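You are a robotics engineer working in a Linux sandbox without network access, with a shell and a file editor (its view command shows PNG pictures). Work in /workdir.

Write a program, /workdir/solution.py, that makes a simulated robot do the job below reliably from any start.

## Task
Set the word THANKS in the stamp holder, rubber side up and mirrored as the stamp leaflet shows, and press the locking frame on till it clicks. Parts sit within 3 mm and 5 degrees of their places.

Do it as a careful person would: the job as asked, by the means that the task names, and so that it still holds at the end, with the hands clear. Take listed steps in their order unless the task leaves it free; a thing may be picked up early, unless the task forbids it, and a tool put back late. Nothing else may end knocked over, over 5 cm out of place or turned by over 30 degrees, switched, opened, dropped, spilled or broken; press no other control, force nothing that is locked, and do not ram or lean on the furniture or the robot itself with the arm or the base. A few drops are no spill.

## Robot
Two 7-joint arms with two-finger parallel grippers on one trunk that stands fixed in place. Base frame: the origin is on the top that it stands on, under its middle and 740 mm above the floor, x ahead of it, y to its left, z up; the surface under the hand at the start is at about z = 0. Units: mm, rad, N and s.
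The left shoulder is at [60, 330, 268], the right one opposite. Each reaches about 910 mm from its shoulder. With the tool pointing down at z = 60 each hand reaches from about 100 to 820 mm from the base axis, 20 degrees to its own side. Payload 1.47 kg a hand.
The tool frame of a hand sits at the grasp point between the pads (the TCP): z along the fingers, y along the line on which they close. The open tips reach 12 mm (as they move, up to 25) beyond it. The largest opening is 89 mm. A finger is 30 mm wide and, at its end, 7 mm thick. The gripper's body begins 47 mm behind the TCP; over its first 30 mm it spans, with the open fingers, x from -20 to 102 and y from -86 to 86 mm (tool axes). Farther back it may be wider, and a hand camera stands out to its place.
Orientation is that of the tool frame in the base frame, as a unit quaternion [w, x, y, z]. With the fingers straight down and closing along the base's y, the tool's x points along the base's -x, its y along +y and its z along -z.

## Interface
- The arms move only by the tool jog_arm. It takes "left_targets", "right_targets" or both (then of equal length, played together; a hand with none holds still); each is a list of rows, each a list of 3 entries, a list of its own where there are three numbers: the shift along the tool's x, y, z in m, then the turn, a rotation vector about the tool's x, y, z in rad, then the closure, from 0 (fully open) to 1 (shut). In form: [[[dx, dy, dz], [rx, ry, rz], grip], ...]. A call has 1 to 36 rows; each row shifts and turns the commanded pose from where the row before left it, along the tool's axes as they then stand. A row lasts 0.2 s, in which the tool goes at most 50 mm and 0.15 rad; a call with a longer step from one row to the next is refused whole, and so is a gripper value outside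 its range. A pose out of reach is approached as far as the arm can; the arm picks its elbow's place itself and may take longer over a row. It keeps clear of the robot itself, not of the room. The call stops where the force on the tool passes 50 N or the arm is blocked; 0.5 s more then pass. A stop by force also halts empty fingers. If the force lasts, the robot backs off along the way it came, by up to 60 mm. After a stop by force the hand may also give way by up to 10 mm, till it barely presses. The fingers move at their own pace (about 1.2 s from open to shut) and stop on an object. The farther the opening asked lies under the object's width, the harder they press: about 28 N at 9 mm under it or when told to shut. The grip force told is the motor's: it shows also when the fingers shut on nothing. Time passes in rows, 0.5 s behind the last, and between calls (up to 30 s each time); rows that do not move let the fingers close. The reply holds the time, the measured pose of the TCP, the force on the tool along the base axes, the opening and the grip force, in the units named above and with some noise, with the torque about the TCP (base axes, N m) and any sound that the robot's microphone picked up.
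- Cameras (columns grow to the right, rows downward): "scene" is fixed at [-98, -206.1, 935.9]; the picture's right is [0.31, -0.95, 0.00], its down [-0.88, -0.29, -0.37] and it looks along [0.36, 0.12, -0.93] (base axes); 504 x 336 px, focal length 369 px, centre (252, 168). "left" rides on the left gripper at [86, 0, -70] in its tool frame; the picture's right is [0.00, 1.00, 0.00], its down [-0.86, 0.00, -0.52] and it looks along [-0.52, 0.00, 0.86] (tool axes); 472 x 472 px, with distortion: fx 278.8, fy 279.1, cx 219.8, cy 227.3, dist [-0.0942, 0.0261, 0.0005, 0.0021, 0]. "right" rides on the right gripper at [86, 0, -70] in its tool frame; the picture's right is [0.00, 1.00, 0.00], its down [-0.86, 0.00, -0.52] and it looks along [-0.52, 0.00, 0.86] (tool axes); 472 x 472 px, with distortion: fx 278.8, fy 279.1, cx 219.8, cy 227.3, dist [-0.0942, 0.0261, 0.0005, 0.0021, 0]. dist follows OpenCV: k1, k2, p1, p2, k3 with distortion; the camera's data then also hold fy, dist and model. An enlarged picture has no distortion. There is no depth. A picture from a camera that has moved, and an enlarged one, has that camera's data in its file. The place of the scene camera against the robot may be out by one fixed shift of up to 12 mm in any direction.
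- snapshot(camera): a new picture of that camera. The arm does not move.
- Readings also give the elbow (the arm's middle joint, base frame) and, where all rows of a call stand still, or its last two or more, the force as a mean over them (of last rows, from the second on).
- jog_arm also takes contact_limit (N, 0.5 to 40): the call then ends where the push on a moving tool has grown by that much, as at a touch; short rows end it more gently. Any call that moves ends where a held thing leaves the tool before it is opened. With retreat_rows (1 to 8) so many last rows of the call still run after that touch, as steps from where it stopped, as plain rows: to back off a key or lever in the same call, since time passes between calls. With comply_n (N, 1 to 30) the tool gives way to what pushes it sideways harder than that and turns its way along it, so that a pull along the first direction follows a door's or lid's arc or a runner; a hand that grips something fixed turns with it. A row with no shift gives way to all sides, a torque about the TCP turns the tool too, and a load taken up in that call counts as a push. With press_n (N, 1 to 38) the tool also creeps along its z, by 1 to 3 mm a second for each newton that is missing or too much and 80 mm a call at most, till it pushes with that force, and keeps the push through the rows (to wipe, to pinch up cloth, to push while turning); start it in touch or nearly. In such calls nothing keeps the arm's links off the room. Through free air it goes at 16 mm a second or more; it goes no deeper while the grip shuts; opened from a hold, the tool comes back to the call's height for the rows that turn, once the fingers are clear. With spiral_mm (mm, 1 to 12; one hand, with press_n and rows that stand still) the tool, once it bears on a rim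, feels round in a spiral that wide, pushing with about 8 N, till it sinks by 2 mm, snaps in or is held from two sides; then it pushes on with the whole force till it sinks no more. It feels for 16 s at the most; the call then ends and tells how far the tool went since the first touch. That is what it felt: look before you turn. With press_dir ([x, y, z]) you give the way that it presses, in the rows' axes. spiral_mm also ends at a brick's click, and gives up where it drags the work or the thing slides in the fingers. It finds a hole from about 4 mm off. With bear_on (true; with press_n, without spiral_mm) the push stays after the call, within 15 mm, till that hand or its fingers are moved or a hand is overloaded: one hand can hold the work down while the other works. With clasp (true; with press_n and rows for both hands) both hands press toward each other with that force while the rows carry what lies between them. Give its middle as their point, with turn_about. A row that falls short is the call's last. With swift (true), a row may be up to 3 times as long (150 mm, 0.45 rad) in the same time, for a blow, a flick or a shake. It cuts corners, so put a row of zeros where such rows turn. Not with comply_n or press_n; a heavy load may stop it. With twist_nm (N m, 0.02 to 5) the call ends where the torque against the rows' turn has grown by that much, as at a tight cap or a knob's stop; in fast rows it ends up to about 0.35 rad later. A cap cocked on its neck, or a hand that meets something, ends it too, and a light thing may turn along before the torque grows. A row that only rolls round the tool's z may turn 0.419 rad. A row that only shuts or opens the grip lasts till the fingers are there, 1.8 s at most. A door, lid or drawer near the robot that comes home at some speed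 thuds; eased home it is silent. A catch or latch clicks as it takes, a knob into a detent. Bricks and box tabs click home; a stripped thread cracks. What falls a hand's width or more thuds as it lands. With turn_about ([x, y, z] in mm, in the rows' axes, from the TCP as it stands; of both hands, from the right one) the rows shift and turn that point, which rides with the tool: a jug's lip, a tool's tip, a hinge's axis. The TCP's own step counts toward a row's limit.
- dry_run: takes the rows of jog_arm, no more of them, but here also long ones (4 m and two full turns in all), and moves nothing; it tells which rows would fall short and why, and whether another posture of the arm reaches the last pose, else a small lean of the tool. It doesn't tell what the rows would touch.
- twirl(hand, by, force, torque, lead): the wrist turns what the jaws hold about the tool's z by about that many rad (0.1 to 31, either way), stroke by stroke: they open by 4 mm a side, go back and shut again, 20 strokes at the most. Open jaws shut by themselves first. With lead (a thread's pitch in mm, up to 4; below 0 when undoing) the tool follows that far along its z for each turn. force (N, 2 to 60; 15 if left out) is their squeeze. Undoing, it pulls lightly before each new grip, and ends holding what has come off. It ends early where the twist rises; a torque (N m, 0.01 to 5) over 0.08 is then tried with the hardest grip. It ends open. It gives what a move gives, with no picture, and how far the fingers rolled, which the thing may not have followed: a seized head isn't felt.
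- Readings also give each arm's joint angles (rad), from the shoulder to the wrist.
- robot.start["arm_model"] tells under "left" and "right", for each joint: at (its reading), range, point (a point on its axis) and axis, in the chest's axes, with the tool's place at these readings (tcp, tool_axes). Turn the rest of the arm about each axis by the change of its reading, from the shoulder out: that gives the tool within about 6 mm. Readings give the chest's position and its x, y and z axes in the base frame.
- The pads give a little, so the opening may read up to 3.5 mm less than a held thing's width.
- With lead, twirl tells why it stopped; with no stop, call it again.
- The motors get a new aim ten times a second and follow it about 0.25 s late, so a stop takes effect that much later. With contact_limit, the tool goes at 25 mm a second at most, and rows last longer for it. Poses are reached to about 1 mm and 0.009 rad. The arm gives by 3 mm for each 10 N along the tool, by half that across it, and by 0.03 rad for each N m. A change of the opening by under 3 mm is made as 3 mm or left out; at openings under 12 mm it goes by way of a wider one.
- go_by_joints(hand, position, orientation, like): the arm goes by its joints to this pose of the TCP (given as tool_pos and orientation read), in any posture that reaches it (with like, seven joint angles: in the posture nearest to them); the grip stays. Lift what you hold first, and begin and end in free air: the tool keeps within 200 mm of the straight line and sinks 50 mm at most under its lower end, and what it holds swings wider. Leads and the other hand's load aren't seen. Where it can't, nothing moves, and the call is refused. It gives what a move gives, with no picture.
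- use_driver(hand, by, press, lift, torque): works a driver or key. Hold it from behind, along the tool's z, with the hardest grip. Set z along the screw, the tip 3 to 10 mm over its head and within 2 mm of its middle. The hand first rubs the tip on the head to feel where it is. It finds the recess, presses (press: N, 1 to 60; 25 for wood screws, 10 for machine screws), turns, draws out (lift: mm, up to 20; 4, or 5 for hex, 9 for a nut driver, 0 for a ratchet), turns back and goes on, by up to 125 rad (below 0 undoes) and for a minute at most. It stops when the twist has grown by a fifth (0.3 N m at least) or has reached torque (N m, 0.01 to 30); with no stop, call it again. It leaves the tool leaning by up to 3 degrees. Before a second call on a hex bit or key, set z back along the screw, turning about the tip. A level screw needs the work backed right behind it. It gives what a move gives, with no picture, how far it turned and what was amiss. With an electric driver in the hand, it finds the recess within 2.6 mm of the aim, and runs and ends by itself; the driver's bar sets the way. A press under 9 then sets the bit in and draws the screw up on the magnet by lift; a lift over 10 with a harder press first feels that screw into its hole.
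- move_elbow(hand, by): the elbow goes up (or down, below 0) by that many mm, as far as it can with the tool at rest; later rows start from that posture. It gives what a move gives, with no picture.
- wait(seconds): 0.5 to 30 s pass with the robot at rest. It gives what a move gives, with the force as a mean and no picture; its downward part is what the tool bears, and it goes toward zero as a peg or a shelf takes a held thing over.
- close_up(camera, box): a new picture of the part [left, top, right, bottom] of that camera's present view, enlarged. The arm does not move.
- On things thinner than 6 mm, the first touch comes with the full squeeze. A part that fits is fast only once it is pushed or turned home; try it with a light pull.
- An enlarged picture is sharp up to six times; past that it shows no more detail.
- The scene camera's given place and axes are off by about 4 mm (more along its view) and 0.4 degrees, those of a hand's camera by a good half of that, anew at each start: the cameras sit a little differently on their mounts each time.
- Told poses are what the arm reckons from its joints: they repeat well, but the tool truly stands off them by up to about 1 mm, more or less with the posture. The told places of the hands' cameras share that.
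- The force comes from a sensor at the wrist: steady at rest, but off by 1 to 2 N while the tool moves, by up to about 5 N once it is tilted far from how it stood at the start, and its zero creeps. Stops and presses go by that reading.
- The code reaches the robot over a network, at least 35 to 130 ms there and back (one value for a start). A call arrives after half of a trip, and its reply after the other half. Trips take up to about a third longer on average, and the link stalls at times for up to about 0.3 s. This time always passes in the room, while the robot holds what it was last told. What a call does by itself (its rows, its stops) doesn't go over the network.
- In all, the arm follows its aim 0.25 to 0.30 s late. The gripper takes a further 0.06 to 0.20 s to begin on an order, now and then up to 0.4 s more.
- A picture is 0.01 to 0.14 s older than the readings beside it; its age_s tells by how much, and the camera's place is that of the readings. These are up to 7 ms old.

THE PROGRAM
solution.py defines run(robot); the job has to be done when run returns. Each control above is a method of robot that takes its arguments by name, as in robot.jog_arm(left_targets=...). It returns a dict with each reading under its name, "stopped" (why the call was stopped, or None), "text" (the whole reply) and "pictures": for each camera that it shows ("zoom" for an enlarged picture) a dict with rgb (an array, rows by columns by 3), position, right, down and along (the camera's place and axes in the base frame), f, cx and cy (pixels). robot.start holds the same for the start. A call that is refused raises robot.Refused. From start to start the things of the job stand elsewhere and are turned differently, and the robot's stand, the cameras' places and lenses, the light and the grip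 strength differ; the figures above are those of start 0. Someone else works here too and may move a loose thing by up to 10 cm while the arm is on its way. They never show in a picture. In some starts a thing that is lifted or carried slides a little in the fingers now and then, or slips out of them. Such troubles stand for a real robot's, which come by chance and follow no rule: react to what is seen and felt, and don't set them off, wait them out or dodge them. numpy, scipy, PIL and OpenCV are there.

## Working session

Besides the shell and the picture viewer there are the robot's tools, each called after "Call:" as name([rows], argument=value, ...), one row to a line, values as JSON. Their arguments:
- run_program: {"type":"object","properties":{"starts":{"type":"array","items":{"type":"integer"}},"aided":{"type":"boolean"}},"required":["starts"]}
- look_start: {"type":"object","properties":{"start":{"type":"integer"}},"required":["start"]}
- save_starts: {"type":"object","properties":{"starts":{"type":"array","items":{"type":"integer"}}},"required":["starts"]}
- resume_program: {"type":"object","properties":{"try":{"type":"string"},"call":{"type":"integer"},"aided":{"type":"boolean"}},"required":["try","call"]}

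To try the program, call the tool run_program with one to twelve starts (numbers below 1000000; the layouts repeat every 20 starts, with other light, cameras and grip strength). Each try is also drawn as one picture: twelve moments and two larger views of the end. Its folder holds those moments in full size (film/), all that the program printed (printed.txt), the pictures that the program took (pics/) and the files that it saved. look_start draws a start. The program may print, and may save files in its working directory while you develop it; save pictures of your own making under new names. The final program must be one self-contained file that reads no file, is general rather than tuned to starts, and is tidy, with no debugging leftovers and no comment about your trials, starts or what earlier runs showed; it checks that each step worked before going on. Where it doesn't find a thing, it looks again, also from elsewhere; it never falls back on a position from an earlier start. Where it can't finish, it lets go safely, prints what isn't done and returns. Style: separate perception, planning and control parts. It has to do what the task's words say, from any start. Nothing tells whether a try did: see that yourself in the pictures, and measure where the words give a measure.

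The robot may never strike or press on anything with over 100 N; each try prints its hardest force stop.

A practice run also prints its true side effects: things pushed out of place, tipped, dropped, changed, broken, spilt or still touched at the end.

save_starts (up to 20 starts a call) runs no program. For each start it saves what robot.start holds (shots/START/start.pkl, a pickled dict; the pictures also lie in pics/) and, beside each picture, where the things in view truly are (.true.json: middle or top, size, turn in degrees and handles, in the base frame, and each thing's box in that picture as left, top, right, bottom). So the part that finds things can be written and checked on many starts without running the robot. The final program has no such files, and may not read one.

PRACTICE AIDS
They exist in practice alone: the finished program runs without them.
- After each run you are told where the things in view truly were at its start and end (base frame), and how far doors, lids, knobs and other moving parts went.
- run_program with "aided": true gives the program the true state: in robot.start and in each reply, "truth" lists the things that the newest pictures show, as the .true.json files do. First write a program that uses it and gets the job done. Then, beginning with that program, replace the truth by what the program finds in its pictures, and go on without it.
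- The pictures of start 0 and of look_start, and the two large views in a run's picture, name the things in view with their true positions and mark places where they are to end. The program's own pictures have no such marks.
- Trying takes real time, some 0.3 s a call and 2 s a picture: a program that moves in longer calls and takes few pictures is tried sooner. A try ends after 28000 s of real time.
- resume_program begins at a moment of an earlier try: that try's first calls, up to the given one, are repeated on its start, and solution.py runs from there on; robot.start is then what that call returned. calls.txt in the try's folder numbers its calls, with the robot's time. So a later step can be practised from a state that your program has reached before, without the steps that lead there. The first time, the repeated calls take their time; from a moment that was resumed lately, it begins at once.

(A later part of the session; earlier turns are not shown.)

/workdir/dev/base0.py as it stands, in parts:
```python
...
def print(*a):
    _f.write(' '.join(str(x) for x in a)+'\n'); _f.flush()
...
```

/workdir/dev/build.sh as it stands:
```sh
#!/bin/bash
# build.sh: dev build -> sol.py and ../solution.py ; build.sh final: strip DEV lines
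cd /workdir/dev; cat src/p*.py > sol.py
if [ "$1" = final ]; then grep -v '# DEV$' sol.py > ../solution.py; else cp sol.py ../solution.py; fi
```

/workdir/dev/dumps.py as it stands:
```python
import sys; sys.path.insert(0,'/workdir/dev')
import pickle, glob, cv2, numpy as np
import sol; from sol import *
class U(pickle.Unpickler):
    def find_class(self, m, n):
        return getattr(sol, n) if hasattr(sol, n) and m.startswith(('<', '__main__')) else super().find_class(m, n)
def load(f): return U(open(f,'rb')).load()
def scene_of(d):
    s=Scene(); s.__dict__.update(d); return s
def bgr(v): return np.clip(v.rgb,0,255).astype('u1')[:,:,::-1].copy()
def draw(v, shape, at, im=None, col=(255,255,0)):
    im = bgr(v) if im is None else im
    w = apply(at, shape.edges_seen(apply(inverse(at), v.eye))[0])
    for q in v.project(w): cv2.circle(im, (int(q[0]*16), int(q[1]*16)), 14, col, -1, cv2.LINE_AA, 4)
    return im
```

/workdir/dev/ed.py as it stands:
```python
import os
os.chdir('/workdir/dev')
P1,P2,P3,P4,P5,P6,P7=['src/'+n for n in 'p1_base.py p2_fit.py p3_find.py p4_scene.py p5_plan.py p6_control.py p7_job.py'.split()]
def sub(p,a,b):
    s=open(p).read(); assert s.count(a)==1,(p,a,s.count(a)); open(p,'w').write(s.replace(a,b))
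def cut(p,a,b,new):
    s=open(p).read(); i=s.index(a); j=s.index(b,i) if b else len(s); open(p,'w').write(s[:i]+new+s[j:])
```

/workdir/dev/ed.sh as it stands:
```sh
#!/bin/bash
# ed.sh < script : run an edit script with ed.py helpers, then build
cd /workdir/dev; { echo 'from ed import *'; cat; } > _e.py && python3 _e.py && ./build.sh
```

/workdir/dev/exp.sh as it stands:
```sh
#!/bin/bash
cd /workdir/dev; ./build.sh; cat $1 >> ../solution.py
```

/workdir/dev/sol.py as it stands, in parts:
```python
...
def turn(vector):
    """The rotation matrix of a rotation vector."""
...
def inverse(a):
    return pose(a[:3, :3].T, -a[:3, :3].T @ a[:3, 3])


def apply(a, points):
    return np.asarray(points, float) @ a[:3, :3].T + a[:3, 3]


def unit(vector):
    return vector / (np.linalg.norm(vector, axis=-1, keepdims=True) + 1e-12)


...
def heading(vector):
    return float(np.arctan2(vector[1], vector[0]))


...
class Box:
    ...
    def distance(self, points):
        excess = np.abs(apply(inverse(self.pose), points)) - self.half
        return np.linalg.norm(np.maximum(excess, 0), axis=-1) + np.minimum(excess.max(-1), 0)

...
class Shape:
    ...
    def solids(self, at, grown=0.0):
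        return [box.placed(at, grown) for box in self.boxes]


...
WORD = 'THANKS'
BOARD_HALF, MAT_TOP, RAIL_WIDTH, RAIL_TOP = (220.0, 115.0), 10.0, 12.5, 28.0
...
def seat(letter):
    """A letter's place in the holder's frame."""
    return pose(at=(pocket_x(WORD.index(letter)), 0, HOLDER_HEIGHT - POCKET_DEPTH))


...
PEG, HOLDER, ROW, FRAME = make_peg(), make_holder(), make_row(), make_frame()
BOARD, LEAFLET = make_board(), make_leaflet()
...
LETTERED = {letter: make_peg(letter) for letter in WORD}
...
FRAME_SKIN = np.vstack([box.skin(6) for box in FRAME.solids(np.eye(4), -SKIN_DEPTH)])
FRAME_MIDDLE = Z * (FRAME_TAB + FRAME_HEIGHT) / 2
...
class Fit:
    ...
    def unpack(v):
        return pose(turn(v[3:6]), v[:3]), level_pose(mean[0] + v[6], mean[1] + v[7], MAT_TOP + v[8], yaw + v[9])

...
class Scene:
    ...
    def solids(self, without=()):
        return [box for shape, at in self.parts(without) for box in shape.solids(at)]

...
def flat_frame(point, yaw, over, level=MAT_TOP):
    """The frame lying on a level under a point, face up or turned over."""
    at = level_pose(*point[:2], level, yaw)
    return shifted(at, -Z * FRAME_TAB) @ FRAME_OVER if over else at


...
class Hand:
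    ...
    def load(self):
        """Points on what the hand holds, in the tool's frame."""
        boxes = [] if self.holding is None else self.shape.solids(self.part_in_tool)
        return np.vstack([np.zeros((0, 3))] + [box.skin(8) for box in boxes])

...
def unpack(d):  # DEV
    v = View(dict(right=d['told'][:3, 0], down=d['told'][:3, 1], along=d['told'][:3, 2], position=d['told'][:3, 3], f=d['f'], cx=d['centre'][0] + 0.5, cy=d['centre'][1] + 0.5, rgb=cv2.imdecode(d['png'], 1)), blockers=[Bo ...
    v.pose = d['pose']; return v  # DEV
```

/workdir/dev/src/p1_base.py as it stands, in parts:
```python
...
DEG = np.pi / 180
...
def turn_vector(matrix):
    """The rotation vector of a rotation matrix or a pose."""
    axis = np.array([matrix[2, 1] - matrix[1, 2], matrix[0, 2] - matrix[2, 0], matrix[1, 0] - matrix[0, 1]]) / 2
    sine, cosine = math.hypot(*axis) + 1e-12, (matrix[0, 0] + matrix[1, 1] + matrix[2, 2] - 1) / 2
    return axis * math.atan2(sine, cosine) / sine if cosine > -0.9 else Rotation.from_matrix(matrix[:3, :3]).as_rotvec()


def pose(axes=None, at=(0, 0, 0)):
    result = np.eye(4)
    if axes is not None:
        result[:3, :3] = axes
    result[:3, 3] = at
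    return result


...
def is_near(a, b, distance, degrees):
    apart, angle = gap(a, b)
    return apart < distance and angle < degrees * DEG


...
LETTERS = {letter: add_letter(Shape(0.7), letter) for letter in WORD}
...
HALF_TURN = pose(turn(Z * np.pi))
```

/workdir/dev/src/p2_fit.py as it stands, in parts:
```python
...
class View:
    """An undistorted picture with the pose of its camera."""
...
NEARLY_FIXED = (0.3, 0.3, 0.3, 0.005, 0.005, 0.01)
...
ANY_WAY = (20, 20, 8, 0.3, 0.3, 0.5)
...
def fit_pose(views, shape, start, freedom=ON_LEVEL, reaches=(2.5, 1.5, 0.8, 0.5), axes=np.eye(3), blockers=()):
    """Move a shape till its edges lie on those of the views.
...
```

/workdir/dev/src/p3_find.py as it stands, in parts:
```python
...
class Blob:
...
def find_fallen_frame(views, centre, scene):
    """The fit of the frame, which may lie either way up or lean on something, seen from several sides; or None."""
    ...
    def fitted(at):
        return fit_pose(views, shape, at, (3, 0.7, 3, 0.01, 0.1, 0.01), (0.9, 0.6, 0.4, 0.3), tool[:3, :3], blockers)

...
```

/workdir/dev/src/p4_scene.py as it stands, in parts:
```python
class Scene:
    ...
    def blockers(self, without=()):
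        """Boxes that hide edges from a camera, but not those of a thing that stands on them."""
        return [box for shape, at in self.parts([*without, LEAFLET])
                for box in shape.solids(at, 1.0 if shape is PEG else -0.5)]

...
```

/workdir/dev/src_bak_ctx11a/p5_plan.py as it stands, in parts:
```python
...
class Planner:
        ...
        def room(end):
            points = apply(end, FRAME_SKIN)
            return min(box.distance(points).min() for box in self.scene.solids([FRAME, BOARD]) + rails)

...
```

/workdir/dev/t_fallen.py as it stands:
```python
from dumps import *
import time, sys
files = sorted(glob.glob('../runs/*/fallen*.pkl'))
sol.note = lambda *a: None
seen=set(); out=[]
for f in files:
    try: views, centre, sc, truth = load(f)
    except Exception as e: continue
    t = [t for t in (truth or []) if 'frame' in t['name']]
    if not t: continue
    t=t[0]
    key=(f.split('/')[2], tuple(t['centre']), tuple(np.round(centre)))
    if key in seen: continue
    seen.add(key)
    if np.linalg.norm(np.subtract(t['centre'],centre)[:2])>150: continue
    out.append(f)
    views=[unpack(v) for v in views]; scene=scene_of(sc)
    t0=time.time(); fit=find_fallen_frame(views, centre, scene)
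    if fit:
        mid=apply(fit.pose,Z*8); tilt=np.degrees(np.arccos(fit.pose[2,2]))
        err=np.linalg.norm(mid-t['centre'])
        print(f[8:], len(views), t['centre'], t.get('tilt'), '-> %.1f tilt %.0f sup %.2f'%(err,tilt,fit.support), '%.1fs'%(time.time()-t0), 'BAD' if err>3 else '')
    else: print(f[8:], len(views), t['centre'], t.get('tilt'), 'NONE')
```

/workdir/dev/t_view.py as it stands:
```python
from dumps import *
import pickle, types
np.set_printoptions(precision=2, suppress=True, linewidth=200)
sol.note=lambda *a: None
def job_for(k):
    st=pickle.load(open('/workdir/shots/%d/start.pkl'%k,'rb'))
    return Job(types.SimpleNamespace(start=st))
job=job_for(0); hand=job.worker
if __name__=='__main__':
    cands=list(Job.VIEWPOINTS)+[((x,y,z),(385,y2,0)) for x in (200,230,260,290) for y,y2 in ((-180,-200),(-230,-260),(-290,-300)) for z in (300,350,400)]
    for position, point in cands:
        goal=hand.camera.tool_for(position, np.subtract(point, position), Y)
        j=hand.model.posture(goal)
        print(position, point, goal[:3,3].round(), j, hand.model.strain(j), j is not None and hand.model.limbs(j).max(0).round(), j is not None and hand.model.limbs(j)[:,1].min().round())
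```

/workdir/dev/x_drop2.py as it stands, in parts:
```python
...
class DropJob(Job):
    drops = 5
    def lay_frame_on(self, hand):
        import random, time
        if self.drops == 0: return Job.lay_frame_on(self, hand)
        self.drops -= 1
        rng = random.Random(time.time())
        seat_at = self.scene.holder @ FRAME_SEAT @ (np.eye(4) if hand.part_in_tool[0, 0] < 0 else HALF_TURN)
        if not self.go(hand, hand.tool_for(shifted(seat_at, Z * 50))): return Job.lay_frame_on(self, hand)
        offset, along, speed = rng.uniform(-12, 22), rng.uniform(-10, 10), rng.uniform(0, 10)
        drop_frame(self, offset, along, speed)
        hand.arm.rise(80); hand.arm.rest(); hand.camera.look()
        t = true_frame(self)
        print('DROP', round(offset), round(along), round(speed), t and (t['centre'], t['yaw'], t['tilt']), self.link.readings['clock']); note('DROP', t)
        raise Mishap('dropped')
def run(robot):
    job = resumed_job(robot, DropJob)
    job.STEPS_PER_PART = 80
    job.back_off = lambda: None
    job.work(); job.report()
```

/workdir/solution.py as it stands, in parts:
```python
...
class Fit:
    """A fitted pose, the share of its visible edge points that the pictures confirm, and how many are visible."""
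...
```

```bash
cd /workdir/dev; ./ed.sh <<'E'
cut(P5,'''    def drag(self, frame, tool):''','''        aside = unit((end''','''    def drag_ends(self, frame):
        """Flat poses a short way to each side of the frame, as (room, pose); none would tip over the mat's edge."""
        scene, yaw = self.scene, heading(frame[:3, 0])
        mat, *rails = BOARD.solids(scene.board)
        for length in (-30, 30, -22, 22, -14, 14):
            spot = apply(frame, FRAME_MIDDLE) + turn(Z * yaw) @ (0, length, 0)
            inside = (BOARD_HALF - np.abs(apply(inverse(scene.board), spot)[:2])).min()
            if not 0 <= inside < 12:
                end = flat_frame(spot, yaw, frame[2, 2] < 0, MAT_TOP if inside > 0 else 0.0)
                obstacles = scene.solids([FRAME, BOARD]) + rails + ([] if inside > 0 else [mat])
                yield min(box.distance(apply(end, FRAME_SKIN)).min() for box in obstacles), end

    def drag(self, frame, tool):
        """Poses for a tool hooked into the frame that draw it flat, a short way to where it has the most room."""
        middle = apply(frame, FRAME_MIDDLE)
        _, end = max(self.drag_ends(frame), key=lambda option: option[0])
''')
E
awk 'length>120 && !/# DEV$/' sol.py; (python t_fallen.py > o2.txt 2>&1 &) ; sed -n 868,882p ../runs/063_start125/log.txt | cut -c1-200
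cat > t_tmp3.py <<'E'
from t_view import *
v0,v1,sc,l=load('../runs/063_start125/seat022.pkl'); scene=scene_of(sc)
v=unpack(v0)
im=bgr(v)
for L in WORD: draw(v,LETTERED[L],scene.holder@seat(L),im)
cv2.imwrite('a.png', np.hstack([bgr(v),im]))
E
python t_tmp3.py
```

```text
  swing r [329.39 183.18 180.3 ] q [ 1.17  0.58 -0.02  1.36 -0.16  1.4   2.45] [ 0.01 -0.   -0.02 -0.    0.01  0.   -0.01] None 
fallen [(0.26, 2122), (0.25, 1555), (0.25, 2122), (0.25, 2142), (0.27, 1527), (0.27, 1500)] [188.9  -61.17   7.48] [ 0.19 -0.   -0.98] 0.39 0.09
  jog r 1 {} [329.29 182.98 180.1 ] q [ 1.17  0.58 -0.02  1.36 -0.16  1.4   2.45] F [-0.9, 0.1, 0.1] op 88.90 None 
  swing r [309.59 -75.32 163.4 ] q [ 0.78 -0.3   0.01  2.54 -0.    0.89 -0.78] [-0.01 -0.    0.01  0.    0.    0.   -0.  ] None 
  snap 139
holder False [310.81 -50.46   9.8 ] [ -0.04  -0.04 -89.76] 1.00 577
seated? T [-0.49 -0.1   0.38] 0.90
seated? H [-0.34 -0.15  0.57] 0.91
seated? A [-0.31  0.43  0.66] 0.86
seated? N [-0.51  0.03  0.69] 0.92
seated? K [-0.7   0.47  0.31] 0.89
seated? S [-0.33 -0.07  0.62] 0.88
MISHAP Mishap('not properly in the holder: K')
  jog r 1 {} [309.69 -75.22 163.3 ] q [ 0.78 -0.3   0.01  2.54 -0.    0.89 -0.78] F [-0.9, 0.3, -0.2] op 88.90 None 
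  swing r [253.49 -52.52 389.3 ] q [ 0.84 -0.44 -0.01  2.01  0.17  1.59 -2.36] [ 0.01 -0.01 -0.01  0.   -0.   -0.    0.  ] None 
```

View /workdir/dev/a.png

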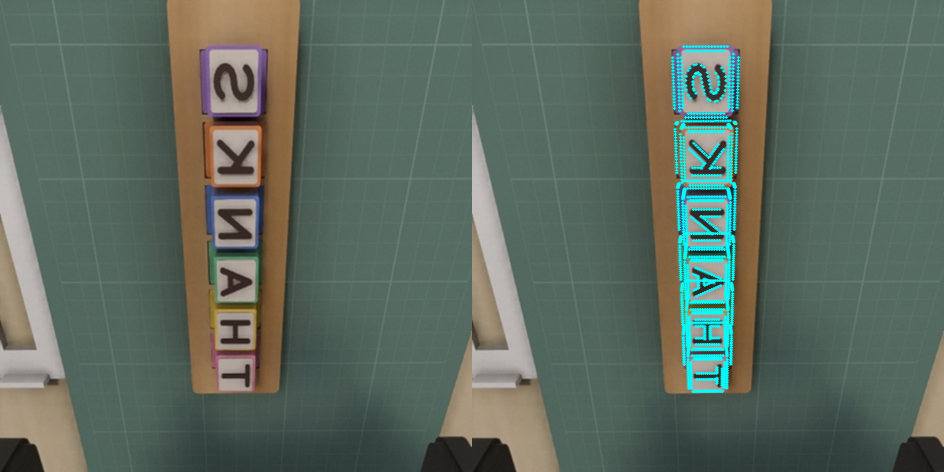

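```bash
cd /workdir/dev; cat > t_tmp3.py <<'E'
from t_view import *
import json
v0,v1,sc,l=load('../runs/063_start125/seat022.pkl'); scene=scene_of(sc); scene.seated=set(WORD)
v=unpack(v0); fix=inverse(v.told)@v.pose
ims=[]
for f in sorted(glob.glob('../runs/063_start125/pics/*.json')):
    d=json.load(open(f))
    if np.linalg.norm(np.subtract(d['position'],v.told[:3,3]))<0.15 and len(ims)<7:
        d['rgb']=cv2.imread(f[:-5]+'.png')[:,:,::-1]
        w=View(d,fix)
        k=len(ims)-1; ims.append(w)
        if k<0: continue
        L=WORD[k]; at=scene.holder@seat(L)
        fit = fit_pose([w], LETTERED[L], at, (1, 1, 4, 0.05, 0.05, 0.05), (1.5, 1, 0.6, 0.4), blockers=scene.blockers([L,BOARD]))
        print(f, L, fit.support, turn_vector(inverse(at)@fit.pose)/DEG, [fit_pose([w], LETTERS[L], a, NEARLY_FIXED, (0.6, 0.4)).support for a in (fit.pose, fit.pose@HALF_TURN)])
E
python t_tmp3.py
```

```text
../runs/063_start125/pics/1800_zoom.json T 0.8764623403549194 [ 0.34 -0.41 -0.15] [1.0, 0.5636363625526428]
../runs/063_start125/pics/1801_zoom.json H 0.9128638505935669 [ 0.28  0.12 -0.16] [0.982576310634613, 0.982576310634613]
../runs/063_start125/pics/1802_zoom.json A 0.862336277961731 [-1.72 -0.06 -0.3 ] [0.962108850479126, 0.09212686866521835]
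../runs/063_start125/pics/1803_zoom.json N 0.9268506765365601 [ 0.21 -0.03  0.03] [0.9517343640327454, 0.9517343640327454]
../runs/063_start125/pics/1804_zoom.json K 0.8773372769355774 [-0.08 -1.37 -0.02] [0.6252429485321045, 0.12690220773220062]
../runs/063_start125/pics/1805_zoom.json S 0.8701908588409424 [ 0.35 -0.66 -0.07] [0.8204564452171326, 0.8204564452171326]
```

```bash
cd /workdir/dev; ./ed.sh <<'E'
sub(P3,"is_near(fit.pose @ head, at @ head, 2.2, 4)","is_near(fit.pose @ head, at @ head, 2.2, 8)")
E
grep DROP ../runs/062_start120/printed.txt ../runs/063_start125/printed.txt
```

```text
../runs/062_start120/printed.txt:DROP 10 -5 1 ([270.0, 3.0, 18.0], -94.0, 180) 601.2
../runs/062_start120/printed.txt:DROP 6 0 2 ([212.0, 0.0, 47.0], -89.0, 46) 931.2
../runs/062_start120/printed.txt:DROP 18 1 1 ([286.0, -5.0, 18.0], -88.0, 180) 1464.7
../runs/062_start120/printed.txt:DROP -5 6 3 ([163.0, -9.0, 28.0], -90.0, 150) 1646.4
../runs/063_start125/printed.txt:DROP 13 6 7 ([370.0, -55.0, 18.0], -88.0, 180) 444.9
../runs/063_start125/printed.txt:DROP -9 -5 8 ([282.0, -50.0, 25.0], -90.0, 45) 744.9
../runs/063_start125/printed.txt:DROP 18 -9 7 ([374.0, -45.0, 18.0], -89.0, 180) 1048.9
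../runs/063_start125/printed.txt:DROP -12 4 8 ([251.0, -54.0, 18.0], -90.0, 180) 1321.4
```

```bash
cd /workdir/dev; sed -e 's/drops = 5/drops = 2/' -e 's/rng.uniform(-12, 22), rng.uniform(-10, 10), rng.uniform(0, 10)/rng.uniform(-18, -10), rng.uniform(-10, 10), rng.uniform(4, 10)/' x_drop2.py > x_drop3.py; sed -i 's/job.STEPS_PER_PART = 80/job.STEPS_PER_PART = 40; job.MISHAPS_IN_A_ROW = 4/' x_drop3.py; ./exp.sh x_drop3.py; tail -22 ../solution.py | cut -c1-160
```

```text
    arm.jog(rows)
    hand.holding = None
class DropJob(Job):
    drops = 2
    def lay_frame_on(self, hand):
        import random, time
        if self.drops == 0: return Job.lay_frame_on(self, hand)
        self.drops -= 1
        rng = random.Random(time.time())
        seat_at = self.scene.holder @ FRAME_SEAT @ (np.eye(4) if hand.part_in_tool[0, 0] < 0 else HALF_TURN)
        if not self.go(hand, hand.tool_for(shifted(seat_at, Z * 50))): return Job.lay_frame_on(self, hand)
        offset, along, speed = rng.uniform(-18, -10), rng.uniform(-10, 10), rng.uniform(4, 10)
        drop_frame(self, offset, along, speed)
        hand.arm.rise(80); hand.arm.rest(); hand.camera.look()
        t = true_frame(self)
        print('DROP', round(offset), round(along), round(speed), t and (t['centre'], t['yaw'], t['tilt']), self.link.readings['clock']); note('DROP', t)
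        raise Mishap('dropped')
def run(robot):
    job = resumed_job(robot, DropJob)
    job.STEPS_PER_PART = 40; job.MISHAPS_IN_A_ROW = 4
    job.back_off = lambda: None
    job.work(); job.report()
```

Call:
resume_program(try="061_start125", call=383, aided=true)

```text
start 125: the program ran to its end; ended at 1065 s after 654 calls; force stops 0; side effects: none; picture: runs/064_start125/film.png
truly, at the start (base frame, mm): pink letter peg middle [255.0, -87.0, 28.0], turned 171.0 degrees; yellow letter peg middle [396.0, -191.0, 28.0], turned -16.0 degrees; green letter peg middle [223.0, 64.0, 28.0], turned -82.0 degrees; blue letter peg middle [221.0, -35.0, 28.0], turned 32.0 degrees; orange letter peg middle [344.0, 73.0, 28.0], turned 2.0 degrees; purple letter peg middle [266.0, -163.0, 28.0], turned 55.0 degrees; locking frame middle [395.0, -50.0, 18.0], turned -88.0 degrees; stamp leaflet middle [580.0, -12.0, 133.0], turned -86.0 degrees; stamp holder middle [309.0, -50.0, 21.0], turned -90.0 degrees; stamp project board middle [327.0, -50.0, 14.0], turned -90.0 degrees
truly, at the end (base frame, mm): pink letter peg middle [309.0, -107.0, 38.0], turned -90.0 degrees; yellow letter peg middle [309.0, -84.0, 38.0], turned 90.0 degrees; green letter peg middle [309.0, -61.0, 38.0], turned -90.0 degrees; blue letter peg middle [309.0, -37.0, 38.0], turned 90.0 degrees; orange letter peg middle [310.0, -14.0, 38.0], turned -90.0 degrees; purple letter peg middle [310.0, 9.0, 38.0], turned 90.0 degrees; locking frame middle [309.0, -49.0, 30.0], turned -91.0 degrees; stamp holder middle [309.0, -49.0, 21.0], turned -90.0 degrees; stamp project board middle [327.0, -50.0, 14.0], turned -90.0 degrees; stamp leaflet middle [580.0, -12.0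, 133.0], turned -86.0 degrees
DROP -14 3 4 ([252.0, -53.0, 18.0], -91.0, 180) 449.7
Looking again: dropped
DROP -12 0 7 ([251.0, -49.0, 18.0], -90.0, 180) 763.6
Looking again: dropped
The word is set and the frame has clicked on.
```

Call:
resume_program(try="061_start120", call=457, aided=true)

```text
start 120: the program ran to its end; ended at 1172 s after 711 calls; force stops 0; side effects: none; picture: runs/065_start120/film.png
truly, at the start (base frame, mm): pink letter peg middle [160.0, -160.0, 28.0], turned -108.0 degrees; yellow letter peg middle [291.0, -236.0, 18.0], turned 148.0 degrees; green letter peg middle [196.0, -110.0, 28.0], turned 7.0 degrees; blue letter peg middle [115.0, 30.0, 28.0], turned -9.0 degrees; orange letter peg middle [152.0, 72.0, 28.0], turned -5.0 degrees; purple letter peg middle [145.0, 128.0, 28.0], turned -120.0 degrees; locking frame middle [295.0, 0.0, 18.0], turned -88.0 degrees; stamp leaflet middle [479.0, 55.0, 133.0], turned -88.0 degrees; crimper leaflet middle [536.0, 0.0, 723.0], turned -90.0 degrees; stamp holder middle [209.0, 0.0, 21.0], turned -90.0 degrees; stamp project board middle [227.0, 0.0, 14.0], turned -90.0 degrees
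truly, at the end (base frame, mm): pink letter peg middle [209.0, -56.0, 38.0], turned -90.0 degrees; yellow letter peg middle [210.0, -34.0, 38.0], turned 90.0 degrees; green letter peg middle [209.0, -11.0, 38.0], turned -90.0 degrees; blue letter peg middle [209.0, 13.0, 38.0], turned 90.0 degrees; orange letter peg middle [209.0, 36.0, 38.0], turned -90.0 degrees; purple letter peg middle [209.0, 59.0, 38.0], turned -90.0 degrees; locking frame middle [209.0, 1.0, 30.0], turned 90.0 degrees; stamp holder middle [209.0, 1.0, 21.0], turned -90.0 degrees; stamp project board middle [227.0, 0.0, 14.0], turned -90.0 degrees; stamp leaflet middle [479.0, 55.0, 133.0], turned -88.0 degrees
DROP -15 -5 4 ([148.0, -2.0, 18.0], -85.0, 180) 590.2
Looking again: dropped
DROP -18 7 10 ([152.0, -9.0, 18.0], 88.0, 180) 878.2
Looking again: dropped
The word is set and the frame has clicked on.
```

```bash
cd /workdir/dev; grep -c . o2.txt; grep -E "BAD|NONE" o2.txt; grep -E "DROP|hover frame|HOOK|MISHAP|fallen|out of reach|no route" ../runs/065_start120/log.txt | cut -c1-200 | tail -30
```

```text
66
030_start24/fallen001.pkl 4 [352.0, -12.0, 24.0] 34 -> 9.2 tilt 146 sup 0.82 9.6s BAD
058_start111/fallen001.pkl 4 [176.0, 52.0, 24.0] 38 -> 9.3 tilt 142 sup 0.95 9.0s BAD
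059_start111/fallen000.pkl 4 [205.0, 51.0, 47.0] 46 -> 12.3 tilt 134 sup 0.82 9.2s BAD
059_start111/fallen001.pkl 4 [175.0, 59.0, 24.0] 40 -> 9.5 tilt 140 sup 0.98 9.0s BAD
060_start111/fallen001.pkl 4 [179.0, 51.0, 25.0] 42 -> 8.7 tilt 139 sup 0.98 8.9s BAD
060_start111/fallen002.pkl 4 [170.0, 54.0, 22.0] 23 -> 9.6 tilt 157 sup 0.85 8.4s BAD
061_start124/fallen033.pkl 4 [270.0, 2.0, 23.0] 25 -> 10.2 tilt 155 sup 0.86 9.1s BAD
062_start120/fallen010.pkl 4 [248.0, -2.0, 23.0] 26 -> 8.8 tilt 155 sup 0.80 7.9s BAD
063_start125/fallen007.pkl 4 [282.0, -50.0, 25.0] 45 -> 9.9 tilt 135 sup 0.95 7.8s BAD
063_start125/fallen008.pkl 4 [277.0, -51.0, 23.0] 30 -> 9.9 tilt 150 sup 0.94 7.6s BAD
fallen [(0.96, 2114), (0.96, 2114), (0.96, 2114), (0.96, 2114), (0.96, 2114), (0.96, 2114)] [294.39  -1.27  22.81] [-0.01  0.    1.  ] 0.91 -0.39
hover frame insert right [ 0.   0.  33.5] 60.00
DROP {'name': 'locking frame', 'centre': [148.0, -2.0, 18.0], 'size': [176.0, 46.0, 16.0], 'yaw': -85.0, 'tilt': 180, 'foot_top_z': [10.0, 26.0]}
MISHAP Mishap('dropped')
fallen [(0.69, 2040), (0.69, 2036), (0.62, 2075), (0.69, 2052), (0.69, 2036), (0.68, 2060)] [148.03  -2.89  13.19] [-0.01 -0.   -1.  ] 0.68 -0.19
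hover frame drag right [  0.   0. -11.] 0
HOOK [0.71 0.  ] [  0.   0. -11.]
fallen [(0.67, 2125), (0.68, 2125), (0.68, 2125), (0.68, 2125), (0.68, 2125), (0.37, 2120)] [129.36  -4.65  14.01] [ 0. -0. -1.] 0.66 0.89
hover frame flip left [-0.   0.  -9.4] 60.00
hover frame insert right [ 0.   0.  33.5] 60.00
DROP {'name': 'locking frame', 'centre': [152.0, -9.0, 18.0], 'size': [176.0, 46.0, 16.0], 'yaw': 88.0, 'tilt': 180, 'foot_top_z': [10.0, 26.0]}
MISHAP Mishap('dropped')
fallen [(0.69, 2054), (0.69, 2054), (0.69, 2054), (0.69, 2054), (0.69, 2054), (0.69, 2054)] [151.52 -10.12  13.38] [-0.  0. -1.] 0.70 0.17
hover frame drag right [  0.   0. -11.] 0
HOOK [0.98 0.  ] [  0.   0. -11.]
fallen [(0.65, 2145), (0.67, 2145), (0.67, 2145), (0.38, 2140), (0.67, 2145), (0.67, 2145)] [132.29  -9.35  13.75] [-0.  0. -1.] 0.66 0.71
hover frame flip left [-48.    0.   -9.4] 60.00
hover frame insert right [ 0.   0.  33.5] 60.00
```

```bash
cd /workdir/dev; paste <(awk '{print $1, $(NF-(($NF=="BAD")?6:5)), $(NF-(($NF=="BAD")?2:1))}' o1.txt) <(awk '{print $(NF-(($NF=="BAD")?6:5)), $(NF-(($NF=="BAD")?2:1))}' o2.txt) | awk '{d=$5-$3; if (d>0.03||d<-0.03|| ($4-$2)^2>1) print}'; grep fallen000 o1.txt | grep 111
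```

```text
059_start111/fallen000.pkl 1.6 0.98	12.3 0.82
060_start111/fallen000.pkl 8.9 0.98	1.7 0.98
062_start120/fallen014.pkl 1.9 0.94	1.9 1.00
062_start120/fallen020.pkl 0.6 0.69	0.6 0.76
062_start120/fallen021.pkl 1.4 0.68	1.2 0.89
063_start125/fallen016.pkl 1.5 0.67	0.7 1.00
063_start125/fallen017.pkl 1.4 0.67	0.5 1.00
057_start111/fallen000.pkl 4 [205.0, 51.0, 47.0] 46 -> 1.7 tilt 46 sup 0.98 7.9s 
058_start111/fallen000.pkl 4 [205.0, 51.0, 47.0] 46 -> 1.5 tilt 46 sup 0.98 9.0s 
059_start111/fallen000.pkl 4 [205.0, 51.0, 47.0] 46 -> 1.6 tilt 46 sup 0.98 9.0s 
060_start111/fallen000.pkl 4 [205.0, 51.0, 47.0] 46 -> 8.9 tilt 134 sup 0.98 7.3s BAD
```

```bash
cd /workdir/dev; ./build.sh; cat > t_tmp3.py <<'E'
from t_view import *
views, centre, sc, truth = load('../runs/059_start111/fallen000.pkl')
vs=[unpack(v) for v in views]; scene=scene_of(sc)
sol.note=print
fit=find_fallen_frame(vs, centre, scene)
bl=scene.blockers([FRAME])
for off in ((0,4,0),(0,-4,0),(0,0,4),(0,0,-4),(4,0,0),(-4,0,0),(0,0,0)):
    f=fit_pose(vs,FRAME,fit.pose@pose(at=off),ANY_WAY,(4,2.5,1.5,1),blockers=bl); print(off,f.support,f.count,apply(f.pose,FRAME_MIDDLE))
E
python t_tmp3.py
```

```text
fallen [(0.82, 1845), (0.81, 1867), (0.79, 1872), (0.77, 1859), (0.79, 1855), (0.8, 1858)] [203.06  59.85  50.  ] [ 0.72 -0.01 -0.69] 0.73 -3.064476200149329
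(0, 4, 0) 0.8918026685714722 1713 [203.05  59.21  49.99]
(0, -4, 0) 0.8904406428337097 1720 [203.04  58.92  50.  ]
(0, 0, 4) 0.5020480155944824 1492 [204.87  56.21  47.62]
(0, 0, -4) 0.4368678629398346 1899 [198.64  59.19  53.1 ]
(4, 0, 0) 0.9195424318313599 1707 [202.97  54.99  49.98]
(-4, 0, 0) 0.8508795499801636 1732 [203.15  64.51  50.01]
(0, 0, 0) 0.8928059935569763 1712 [203.05  59.23  49.99]
```

```bash
cd /workdir/dev; ./ed.sh <<'E'
sub(P3,"""    likely, yaws = [], np.arange(-180, 0, 3) * DEG
""","""    def fitted(guess):
        return fit_pose(views, FRAME, guess, ANY_WAY, (6, 4, 2.5, 1.5, 1), blockers=blockers)

    likely, yaws, blockers = [], np.arange(-180, 0, 3) * DEG, scene.blockers([FRAME])
""")
cut(P3,"""    blockers = scene.blockers([FRAME])
    fits""","""    best = max(fits + [Fit(""","""    fits = [fitted(guess) for _, guess in sorted(likely, key=lambda pair: -pair[0])[:14]]
    rough = max(fits, key=rating).pose
    fits += [fitted(rough @ pose(at=X * along)) for along in (-14, -7, 7, 14)]
""")
E
sed -n '/^def find_fallen_frame/,/^def find_held/p' src/p3_find.py; python t_tmp3.py | head -1; ./build.sh final; python t_lint.py; awk 'length>120' ../solution.py; grep -n -E "DEV|note\(|dump\(|snap\(" ../solution.py; wc -l ../solution.py; cp -r src src_bak_ctx11b
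```

```text
def find_fallen_frame(views, centre, scene):
    """The fit of the frame, which may lie either way up or lean on something, seen from several sides; or None."""
    def before_leaflet(points):
        return apply(inverse(scene.leaflet), points)[..., 1] < -15

    def lightness(view, guesses, offsets):
        points = np.array([(x, y, FRAME_MIDDLE[2], 1) for x in range(-60, 61, 12) for y in offsets])
        return whiteness(sample(view.smooth, view.project((guesses @ points.T).transpose(0, 2, 1)[..., :3]))).mean(1)

    def rating(fit):
        return fit.support - 0.03 * min(abs(scene.frame_gap(fit.pose)), 10)

    def fitted(guess):
        return fit_pose(views, FRAME, guess, ANY_WAY, (6, 4, 2.5, 1.5, 1), blockers=blockers)

    likely, yaws, blockers = [], np.arange(-180, 0, 3) * DEG, scene.blockers([FRAME])
    for view, pattern in itertools.product(views, FRAME_PATTERNS):
        _, seen = pattern.search(view, (*centre[:2], MAT_TOP + 18), 200, yaws, whiteness, before_leaflet)[0]
        guesses = frame_guesses(view, seen)
        contrast = sum(lightness(other, guesses, (-20, -13, 13, 20)) - lightness(other, guesses, (-30, 0, 30))
                       for other in views)
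        likely += [(contrast[index], guesses[index]) for index in np.argsort(-contrast)[:4]]
    fits = [fitted(guess) for _, guess in sorted(likely, key=lambda pair: -pair[0])[:14]]
    rough = max(fits, key=rating).pose
    fits += [fitted(rough @ pose(at=X * along)) for along in (-14, -7, 7, 14)]
    best = max(fits + [Fit(fit.pose @ FRAME_OVER, fit.support, fit.count) for fit in fits], key=rating)
    if abs(best.pose[2, 2]) > np.cos(7 * DEG):
        level = fit_pose(views, FRAME, levelled(best.pose), ROUGHLY_LEVEL, blockers=blockers)
        best = level if rating(level) > rating(best) - 0.08 else best
    note('fallen', [(round(f.support, 2), f.count) for f in fits[:6]], apply(best.pose, FRAME_MIDDLE), best.pose[:3, 2], round(rating(best), 2), scene.frame_gap(best.pose))  # DEV
    if rating(best) < 0.55 or best.count < 300:
        return None
    sunk = max(0.0, -scene.frame_gap(best.pose)) if lies_flat(best.pose) else 0.0
    return Fit(shifted(best.pose, Z * sunk), best.support, best.count)


def find_held(views, shape, tool, part_in_tool, blockers):
fallen [(0.82, 1845), (0.81, 1867), (0.79, 1872), (0.77, 1859), (0.79, 1855), (0.8, 1858)] [202.92  50.57  50.11] [-0.72  0.01  0.69] 0.98 0.0924348059566853
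once: []
attrs never read: set()
undefined: set()
2662 ../solution.py
```

Call:
run_program(starts=[400,401,402,403,404,405,406,407,408,409])

```text
start 400: the program ran to its end; ended at 628 s after 595 calls; force stops 0; side effects: none; picture: runs/066_start400/film.png
truly, at the start (base frame, mm): pink letter peg middle [160.0, -160.0, 28.0], turned -108.0 degrees; yellow letter peg middle [291.0, -236.0, 18.0], turned 147.0 degrees; green letter peg middle [196.0, -110.0, 28.0], turned 7.0 degrees; blue letter peg middle [115.0, 30.0, 28.0], turned -9.0 degrees; orange letter peg middle [152.0, 72.0, 28.0], turned -5.0 degrees; purple letter peg middle [145.0, 128.0, 28.0], turned -120.0 degrees; locking frame middle [295.0, 0.0, 18.0], turned -88.0 degrees; stamp leaflet middle [479.0, 55.0, 133.0], turned -88.0 degrees; stamp holder middle [209.0, 0.0, 21.0], turned -90.0 degrees; stamp project board middle [227.0, 0.0, 14.0], turned -90.0 degrees
truly, at the end (base frame, mm): pink letter peg middle [209.0, -56.0, 38.0], turned -90.0 degrees; yellow letter peg middle [209.0, -33.0, 38.0], turned 90.0 degrees; green letter peg middle [209.0, -10.0, 38.0], turned -91.0 degrees; blue letter peg middle [210.0, 13.0, 38.0], turned 90.0 degrees; orange letter peg middle [210.0, 36.0, 38.0], turned -90.0 degrees; purple letter peg middle [210.0, 60.0, 38.0], turned -91.0 degrees; locking frame middle [209.0, 2.0, 30.0], turned -91.0 degrees; red twine spool middle [577.0, -530.0, 40.0], turned 90.0 degrees
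Looking again: the fingers shut to 0.0 mm
The word is set and the frame has clicked on.

start 401: the program ran to its end; ended at 495 s after 471 calls; force stops 0; side effects: none; picture: runs/066_start401/film.png
truly, at the start (base frame, mm): pink letter peg middle [248.0, 56.0, 28.0], turned 174.0 degrees; yellow letter peg middle [399.0, -41.0, 28.0], turned -9.0 degrees; green letter peg middle [223.0, 162.0, 28.0], turned 153.0 degrees; blue letter peg middle [218.0, 213.0, 28.0], turned -35.0 degrees; orange letter peg middle [343.0, 297.0, 28.0], turned 84.0 degrees; purple letter peg middle [321.0, -78.0, 28.0], turned -85.0 degrees; locking frame middle [395.0, 100.0, 18.0], turned -88.0 degrees; stamp leaflet middle [564.0, -7.0, 133.0], turned -90.0 degrees; stamp holder middle [309.0, 100.0, 21.0], turned -90.0 degrees; stamp project board middle [327.0, 100.0, 14.0], turned -90.0 degrees; purple scrapbook album middle [617.0, 675.0, 48.0], turned -95.0 degrees; grey scrapbook album middle [617.0, 675.0, 16.0], turned -87.0 degrees
truly, at the end (base frame, mm): pink letter peg middle [309.0, 44.0, 38.0], turned -90.0 degrees; yellow letter peg middle [309.0, 67.0, 38.0], turned 90.0 degrees; green letter peg middle [310.0, 90.0, 38.0], turned -90.0 degrees; blue letter peg middle [309.0, 113.0, 38.0], turned 90.0 degrees; orange letter peg middle [310.0, 136.0, 38.0], turned -90.0 degrees; purple letter peg middle [310.0, 159.0, 38.0], turned -90.0 degrees; locking frame middle [309.0, 101.0, 30.0], turned -90.0 degrees; red twine spool middle [677.0, -430.0, 40.0], turned 90.0 degrees
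Looking again: the fingers shut to 0.0 mm
The word is set and the frame has clicked on.

start 402: the program ran to its end; ended at 569 s after 559 calls; force stops 0; side effects: none; picture: runs/066_start402/film.png
truly, at the start (base frame, mm): pink letter peg middle [238.0, 131.0, 28.0], turned -51.0 degrees; yellow letter peg middle [424.0, -136.0, 28.0], turned 131.0 degrees; green letter peg middle [174.0, -141.0, 11.0], turned -112.0 degrees; blue letter peg middle [240.0, 27.0, 28.0], turned -30.0 degrees; orange letter peg middle [177.0, -7.0, 10.0], turned -78.0 degrees; purple letter peg middle [223.0, -95.0, 28.0], turned -51.0 degrees; locking frame middle [395.0, 0.0, 18.0], turned -88.0 degrees; stamp leaflet middle [567.0, -59.0, 133.0], turned -91.0 degrees; stamp holder middle [309.0, 0.0, 21.0], turned -90.0 degrees; stamp project board middle [327.0, 0.0, 14.0], turned -90.0 degrees
truly, at the end (base frame, mm): pink letter peg middle [309.0, -56.0, 38.0], turned -90.0 degrees; yellow letter peg middle [309.0, -34.0, 38.0], turned -90.0 degrees; green letter peg middle [310.0, -10.0, 38.0], turned -91.0 degrees; blue letter peg middle [310.0, 13.0, 38.0], turned -90.0 degrees; orange letter peg middle [309.0, 36.0, 38.0], turned -90.0 degrees; purple letter peg middle [310.0, 59.0, 38.0], turned -90.0 degrees; locking frame middle [309.0, 1.0, 30.0], turned -90.0 degrees; red twine spool middle [677.0, -530.0, 40.0], turned 90.0 degrees
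The word is set and the frame has clicked on.

start 403: the program ran to its end; ended at 549 s after 518 calls; force stops 0; side effects: none; picture: runs/066_start403/film.png
truly, at the start (base frame, mm): pink letter peg middle [177.0, 207.0, 10.0], turned -80.0 degrees; yellow letter peg middle [414.0, -144.0, 28.0], turned 13.0 degrees; green letter peg middle [304.0, -137.0, 28.0], turned -114.0 degrees; blue letter peg middle [349.0, 121.0, 28.0], turned 144.0 degrees; orange letter peg middle [252.0, -87.0, 28.0], turned -74.0 degrees; purple letter peg middle [223.0, -40.0, 28.0], turned 132.0 degrees; locking frame middle [395.0, 0.0, 18.0], turned -88.0 degrees; stamp leaflet middle [567.0, 1.0, 133.0], turned -90.0 degrees; stamp holder middle [309.0, 0.0, 21.0], turned -90.0 degrees; stamp project board middle [327.0, 0.0, 14.0], turned -90.0 degrees
truly, at the end (base frame, mm): pink letter peg middle [310.0, -56.0, 38.0], turned -90.0 degrees; yellow letter peg middle [310.0, -32.0, 38.0], turned -90.0 degrees; green letter peg middle [310.0, -10.0, 38.0], turned -91.0 degrees; blue letter peg middle [310.0, 14.0, 38.0], turned -90.0 degrees; orange letter peg middle [310.0, 37.0, 38.0], turned -90.0 degrees; purple letter peg middle [310.0, 60.0, 38.0], turned 90.0 degrees; locking frame middle [310.0, 2.0, 30.0], turned -90.0 degrees; red twine spool middle [677.0, -530.0, 40.0], turned 90.0 degrees
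The word is set and the frame has clicked on.

start 404: the program ran to its end; ended at 440 s after 431 calls; force stops 0; side effects: none; picture: runs/066_start404/film.png
truly, at the start (base frame, mm): pink letter peg middle [257.0, 75.0, 28.0], turned 113.0 degrees; yellow letter peg middle [359.0, -265.0, 18.0], turned -168.0 degrees; green letter peg middle [220.0, -169.0, 28.0], turned -167.0 degrees; blue letter peg middle [318.0, 176.0, 28.0], turned -64.0 degrees; orange letter peg middle [302.0, 118.0, 28.0], turned 9.0 degrees; purple letter peg middle [322.0, -127.0, 28.0], turned 78.0 degrees; locking frame middle [410.0, -66.0, 18.0], turned 85.0 degrees; stamp leaflet middle [586.0, -75.0, 133.0], turned -81.0 degrees; stamp holder middle [309.0, 0.0, 21.0], turned -90.0 degrees; stamp project board middle [327.0, 0.0, 14.0], turned -90.0 degrees
truly, at the end (base frame, mm): pink letter peg middle [310.0, -57.0, 38.0], turned -90.0 degrees; yellow letter peg middle [310.0, -34.0, 38.0], turned -90.0 degrees; green letter peg middle [310.0, -11.0, 38.0], turned -90.0 degrees; blue letter peg middle [310.0, 13.0, 38.0], turned 90.0 degrees; orange letter peg middle [310.0, 36.0, 38.0], turned -90.0 degrees; purple letter peg middle [310.0, 59.0, 38.0], turned 90.0 degrees; locking frame middle [310.0, 1.0, 30.0], turned 90.0 degrees; red twine spool middle [677.0, -530.0, 40.0], turned 90.0 degrees
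The word is set and the frame has clicked on.

start 405: the program ran to its end; ended at 457 s after 444 calls; force stops 0; side effects: none; picture: runs/066_start405/film.png
truly, at the start (base frame, mm): pink letter peg middle [255.0, -87.0, 28.0], turned 171.0 degrees; yellow letter peg middle [396.0, -191.0, 28.0], turned -16.0 degrees; green letter peg middle [223.0, 64.0, 28.0], turned -82.0 degrees; blue letter peg middle [221.0, -35.0, 28.0], turned 32.0 degrees; orange letter peg middle [344.0, 73.0, 28.0], turned 2.0 degrees; purple letter peg middle [266.0, -163.0, 28.0], turned 55.0 degrees; locking frame middle [395.0, -50.0, 18.0], turned -88.0 degrees; stamp leaflet middle [580.0, -12.0, 133.0], turned -86.0 degrees; stamp holder middle [309.0, -50.0, 21.0], turned -90.0 degrees; stamp project board middle [327.0, -50.0, 14.0], turned -90.0 degrees; purple scrapbook album middle [617.0, 525.0, 48.0], turned -95.0 degrees
truly, at the end (base frame, mm): pink letter peg middle [310.0, -108.0, 38.0], turned -90.0 degrees; yellow letter peg middle [310.0, -84.0, 38.0], turned 90.0 degrees; green letter peg middle [311.0, -62.0, 38.0], turned -90.0 degrees; blue letter peg middle [311.0, -38.0, 38.0], turned 90.0 degrees; orange letter peg middle [310.0, -15.0, 38.0], turned -90.0 degrees; purple letter peg middle [310.0, 8.0, 38.0], turned 90.0 degrees; locking frame middle [310.0, -50.0, 30.0], turned -90.0 degrees; red twine spool middle [677.0, -580.0, 40.0], turned 90.0 degrees
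The word is set and the frame has clicked on.

start 406: the program ran to its end; ended at 482 s after 459 calls; force stops 0; side effects: none; picture: runs/066_start406/film.png
truly, at the start (base frame, mm): pink letter peg middle [221.0, -118.0, 28.0], turned -93.0 degrees; yellow letter peg middle [370.0, -144.0, 28.0], turned 161.0 degrees; green letter peg middle [292.0, -156.0, 28.0], turned 135.0 degrees; blue letter peg middle [233.0, -12.0, 28.0], turned 19.0 degrees; orange letter peg middle [251.0, 191.0, 28.0], turned -32.0 degrees; purple letter peg middle [244.0, 58.0, 28.0], turned 138.0 degrees; locking frame middle [395.0, 0.0, 18.0], turned -88.0 degrees; stamp leaflet middle [590.0, 9.0, 133.0], turned -88.0 degrees; stamp holder middle [309.0, 0.0, 21.0], turned -90.0 degrees; stamp project board middle [327.0, 0.0, 14.0], turned -90.0 degrees
truly, at the end (base frame, mm): pink letter peg middle [310.0, -57.0, 38.0], turned -90.0 degrees; yellow letter peg middle [310.0, -34.0, 38.0], turned -90.0 degrees; green letter peg middle [310.0, -10.0, 38.0], turned -90.0 degrees; blue letter peg middle [310.0, 13.0, 38.0], turned 90.0 degrees; orange letter peg middle [310.0, 36.0, 38.0], turned -90.0 degrees; purple letter peg middle [310.0, 59.0, 38.0], turned 90.0 degrees; locking frame middle [310.0, 1.0, 30.0], turned -90.0 degrees; red twine spool middle [677.0, -530.0, 40.0], turned 90.0 degrees
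Looking again: the right arm was stopped on its way: stopped in row 3 (right hand): the held thing left the tool; the commanded pose is now the measured one
The word is set and the frame has clicked on.

start 407: the program ran to its end; ended at 675 s after 657 calls; force stops 0; side effects: none; picture: runs/066_start407/film.png
truly, at the start (base frame, mm): pink letter peg middle [270.0, 173.0, 28.0], turned -62.0 degrees; yellow letter peg middle [333.0, -173.0, 28.0], turned 109.0 degrees; green letter peg middle [70.0, 63.0, 11.0], turned -105.0 degrees; blue letter peg middle [129.0, 152.0, 28.0], turned 24.0 degrees; orange letter peg middle [65.0, -51.0, 11.0], turned 132.0 degrees; purple letter peg middle [142.0, -110.0, 28.0], turned -14.0 degrees; locking frame middle [305.0, -29.0, 18.0], turned -108.0 degrees; stamp leaflet middle [489.0, -46.0, 133.0], turned -87.0 degrees; stamp holder middle [209.0, 0.0, 21.0], turned -90.0 degrees; stamp project board middle [227.0, 0.0, 14.0], turned -90.0 degrees
truly, at the end (base frame, mm): pink letter peg middle [209.0, -57.0, 38.0], turned -90.0 degrees; yellow letter peg middle [209.0, -34.0, 38.0], turned 90.0 degrees; green letter peg middle [209.0, -11.0, 38.0], turned -90.0 degrees; blue letter peg middle [209.0, 13.0, 38.0], turned 90.0 degrees; orange letter peg middle [209.0, 36.0, 38.0], turned -90.0 degrees; purple letter peg middle [209.0, 59.0, 38.0], turned 90.0 degrees; locking frame middle [209.0, 1.0, 30.0], turned -90.0 degrees; red twine spool middle [577.0, -530.0, 40.0], turned 90.0 degrees
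Looking again: the arm fell short of the place where it was to let go
The word is set and the frame has clicked on.

start 408: the program ran to its end; ended at 628 s after 591 calls; force stops 0; side effects: none; picture: runs/066_start408/film.png
truly, at the start (base frame, mm): pink letter peg middle [217.0, 92.0, 28.0], turned 82.0 degrees; yellow letter peg middle [347.0, -319.0, 18.0], turned -150.0 degrees; green letter peg middle [324.0, 89.0, 28.0], turned 147.0 degrees; blue letter peg middle [170.0, -85.0, 10.0], turned -92.0 degrees; orange letter peg middle [168.0, -158.0, 11.0], turned 98.0 degrees; purple letter peg middle [249.0, -19.0, 28.0], turned -160.0 degrees; locking frame middle [383.0, -40.0, 18.0], turned 91.0 degrees; stamp leaflet middle [567.0, -53.0, 133.0], turned -92.0 degrees; stamp holder middle [309.0, -50.0, 21.0], turned -90.0 degrees; stamp project board middle [327.0, -50.0, 14.0], turned -90.0 degrees
truly, at the end (base frame, mm): pink letter peg middle [310.0, -106.0, 38.0], turned -90.0 degrees; yellow letter peg middle [310.0, -83.0, 38.0], turned -90.0 degrees; green letter peg middle [310.0, -60.0, 38.0], turned -90.0 degrees; blue letter peg middle [310.0, -37.0, 38.0], turned 90.0 degrees; orange letter peg middle [310.0, -13.0, 38.0], turned -90.0 degrees; purple letter peg middle [310.0, 9.0, 38.0], turned -90.0 degrees; locking frame middle [310.0, -48.0, 30.0], turned 90.0 degrees
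The word is set and the frame has clicked on.

start 409: the program ran to its end; ended at 573 s after 567 calls; force stops 0; side effects: none; picture: runs/066_start409/film.png
truly, at the start (base frame, mm): pink letter peg middle [139.0, -46.0, 28.0], turned 12.0 degrees; yellow letter peg middle [297.0, -122.0, 28.0], turned -125.0 degrees; green letter peg middle [142.0, 157.0, 28.0], turned -11.0 degrees; blue letter peg middle [58.0, -98.0, 10.0], turned 30.0 degrees; orange letter peg middle [205.0, 143.0, 28.0], turned 149.0 degrees; purple letter peg middle [126.0, 10.0, 28.0], turned -152.0 degrees; locking frame middle [295.0, 0.0, 18.0], turned -88.0 degrees; stamp leaflet middle [482.0, -91.0, 133.0], turned -92.0 degrees; purple scrapbook album middle [517.0, 575.0, 48.0], turned -95.0 degrees; grey scrapbook album middle [517.0, 575.0, 16.0], turned -87.0 degrees; stamp holder middle [209.0, 0.0, 21.0], turned -90.0 degrees; stamp project board middle [227.0, 0.0, 14.0], turned -90.0 degrees
truly, at the end (base frame, mm): pink letter peg middle [209.0, -56.0, 38.0], turned -90.0 degrees; yellow letter peg middle [209.0, -33.0, 38.0], turned -90.0 degrees; green letter peg middle [210.0, -10.0, 38.0], turned -90.0 degrees; blue letter peg middle [210.0, 14.0, 38.0], turned -90.0 degrees; orange letter peg middle [209.0, 36.0, 38.0], turned -90.0 degrees; purple letter peg middle [209.0, 60.0, 38.0], turned -90.0 degrees; locking frame middle [209.0, 2.0, 30.0], turned -90.0 degrees; red twine spool middle [577.0, -530.0, 40.0], turned 90.0 degrees; stamp leaflet middle [482.0, -91.0, 133.0], turned -92.0 degrees
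The word is set and the frame has clicked on.
```

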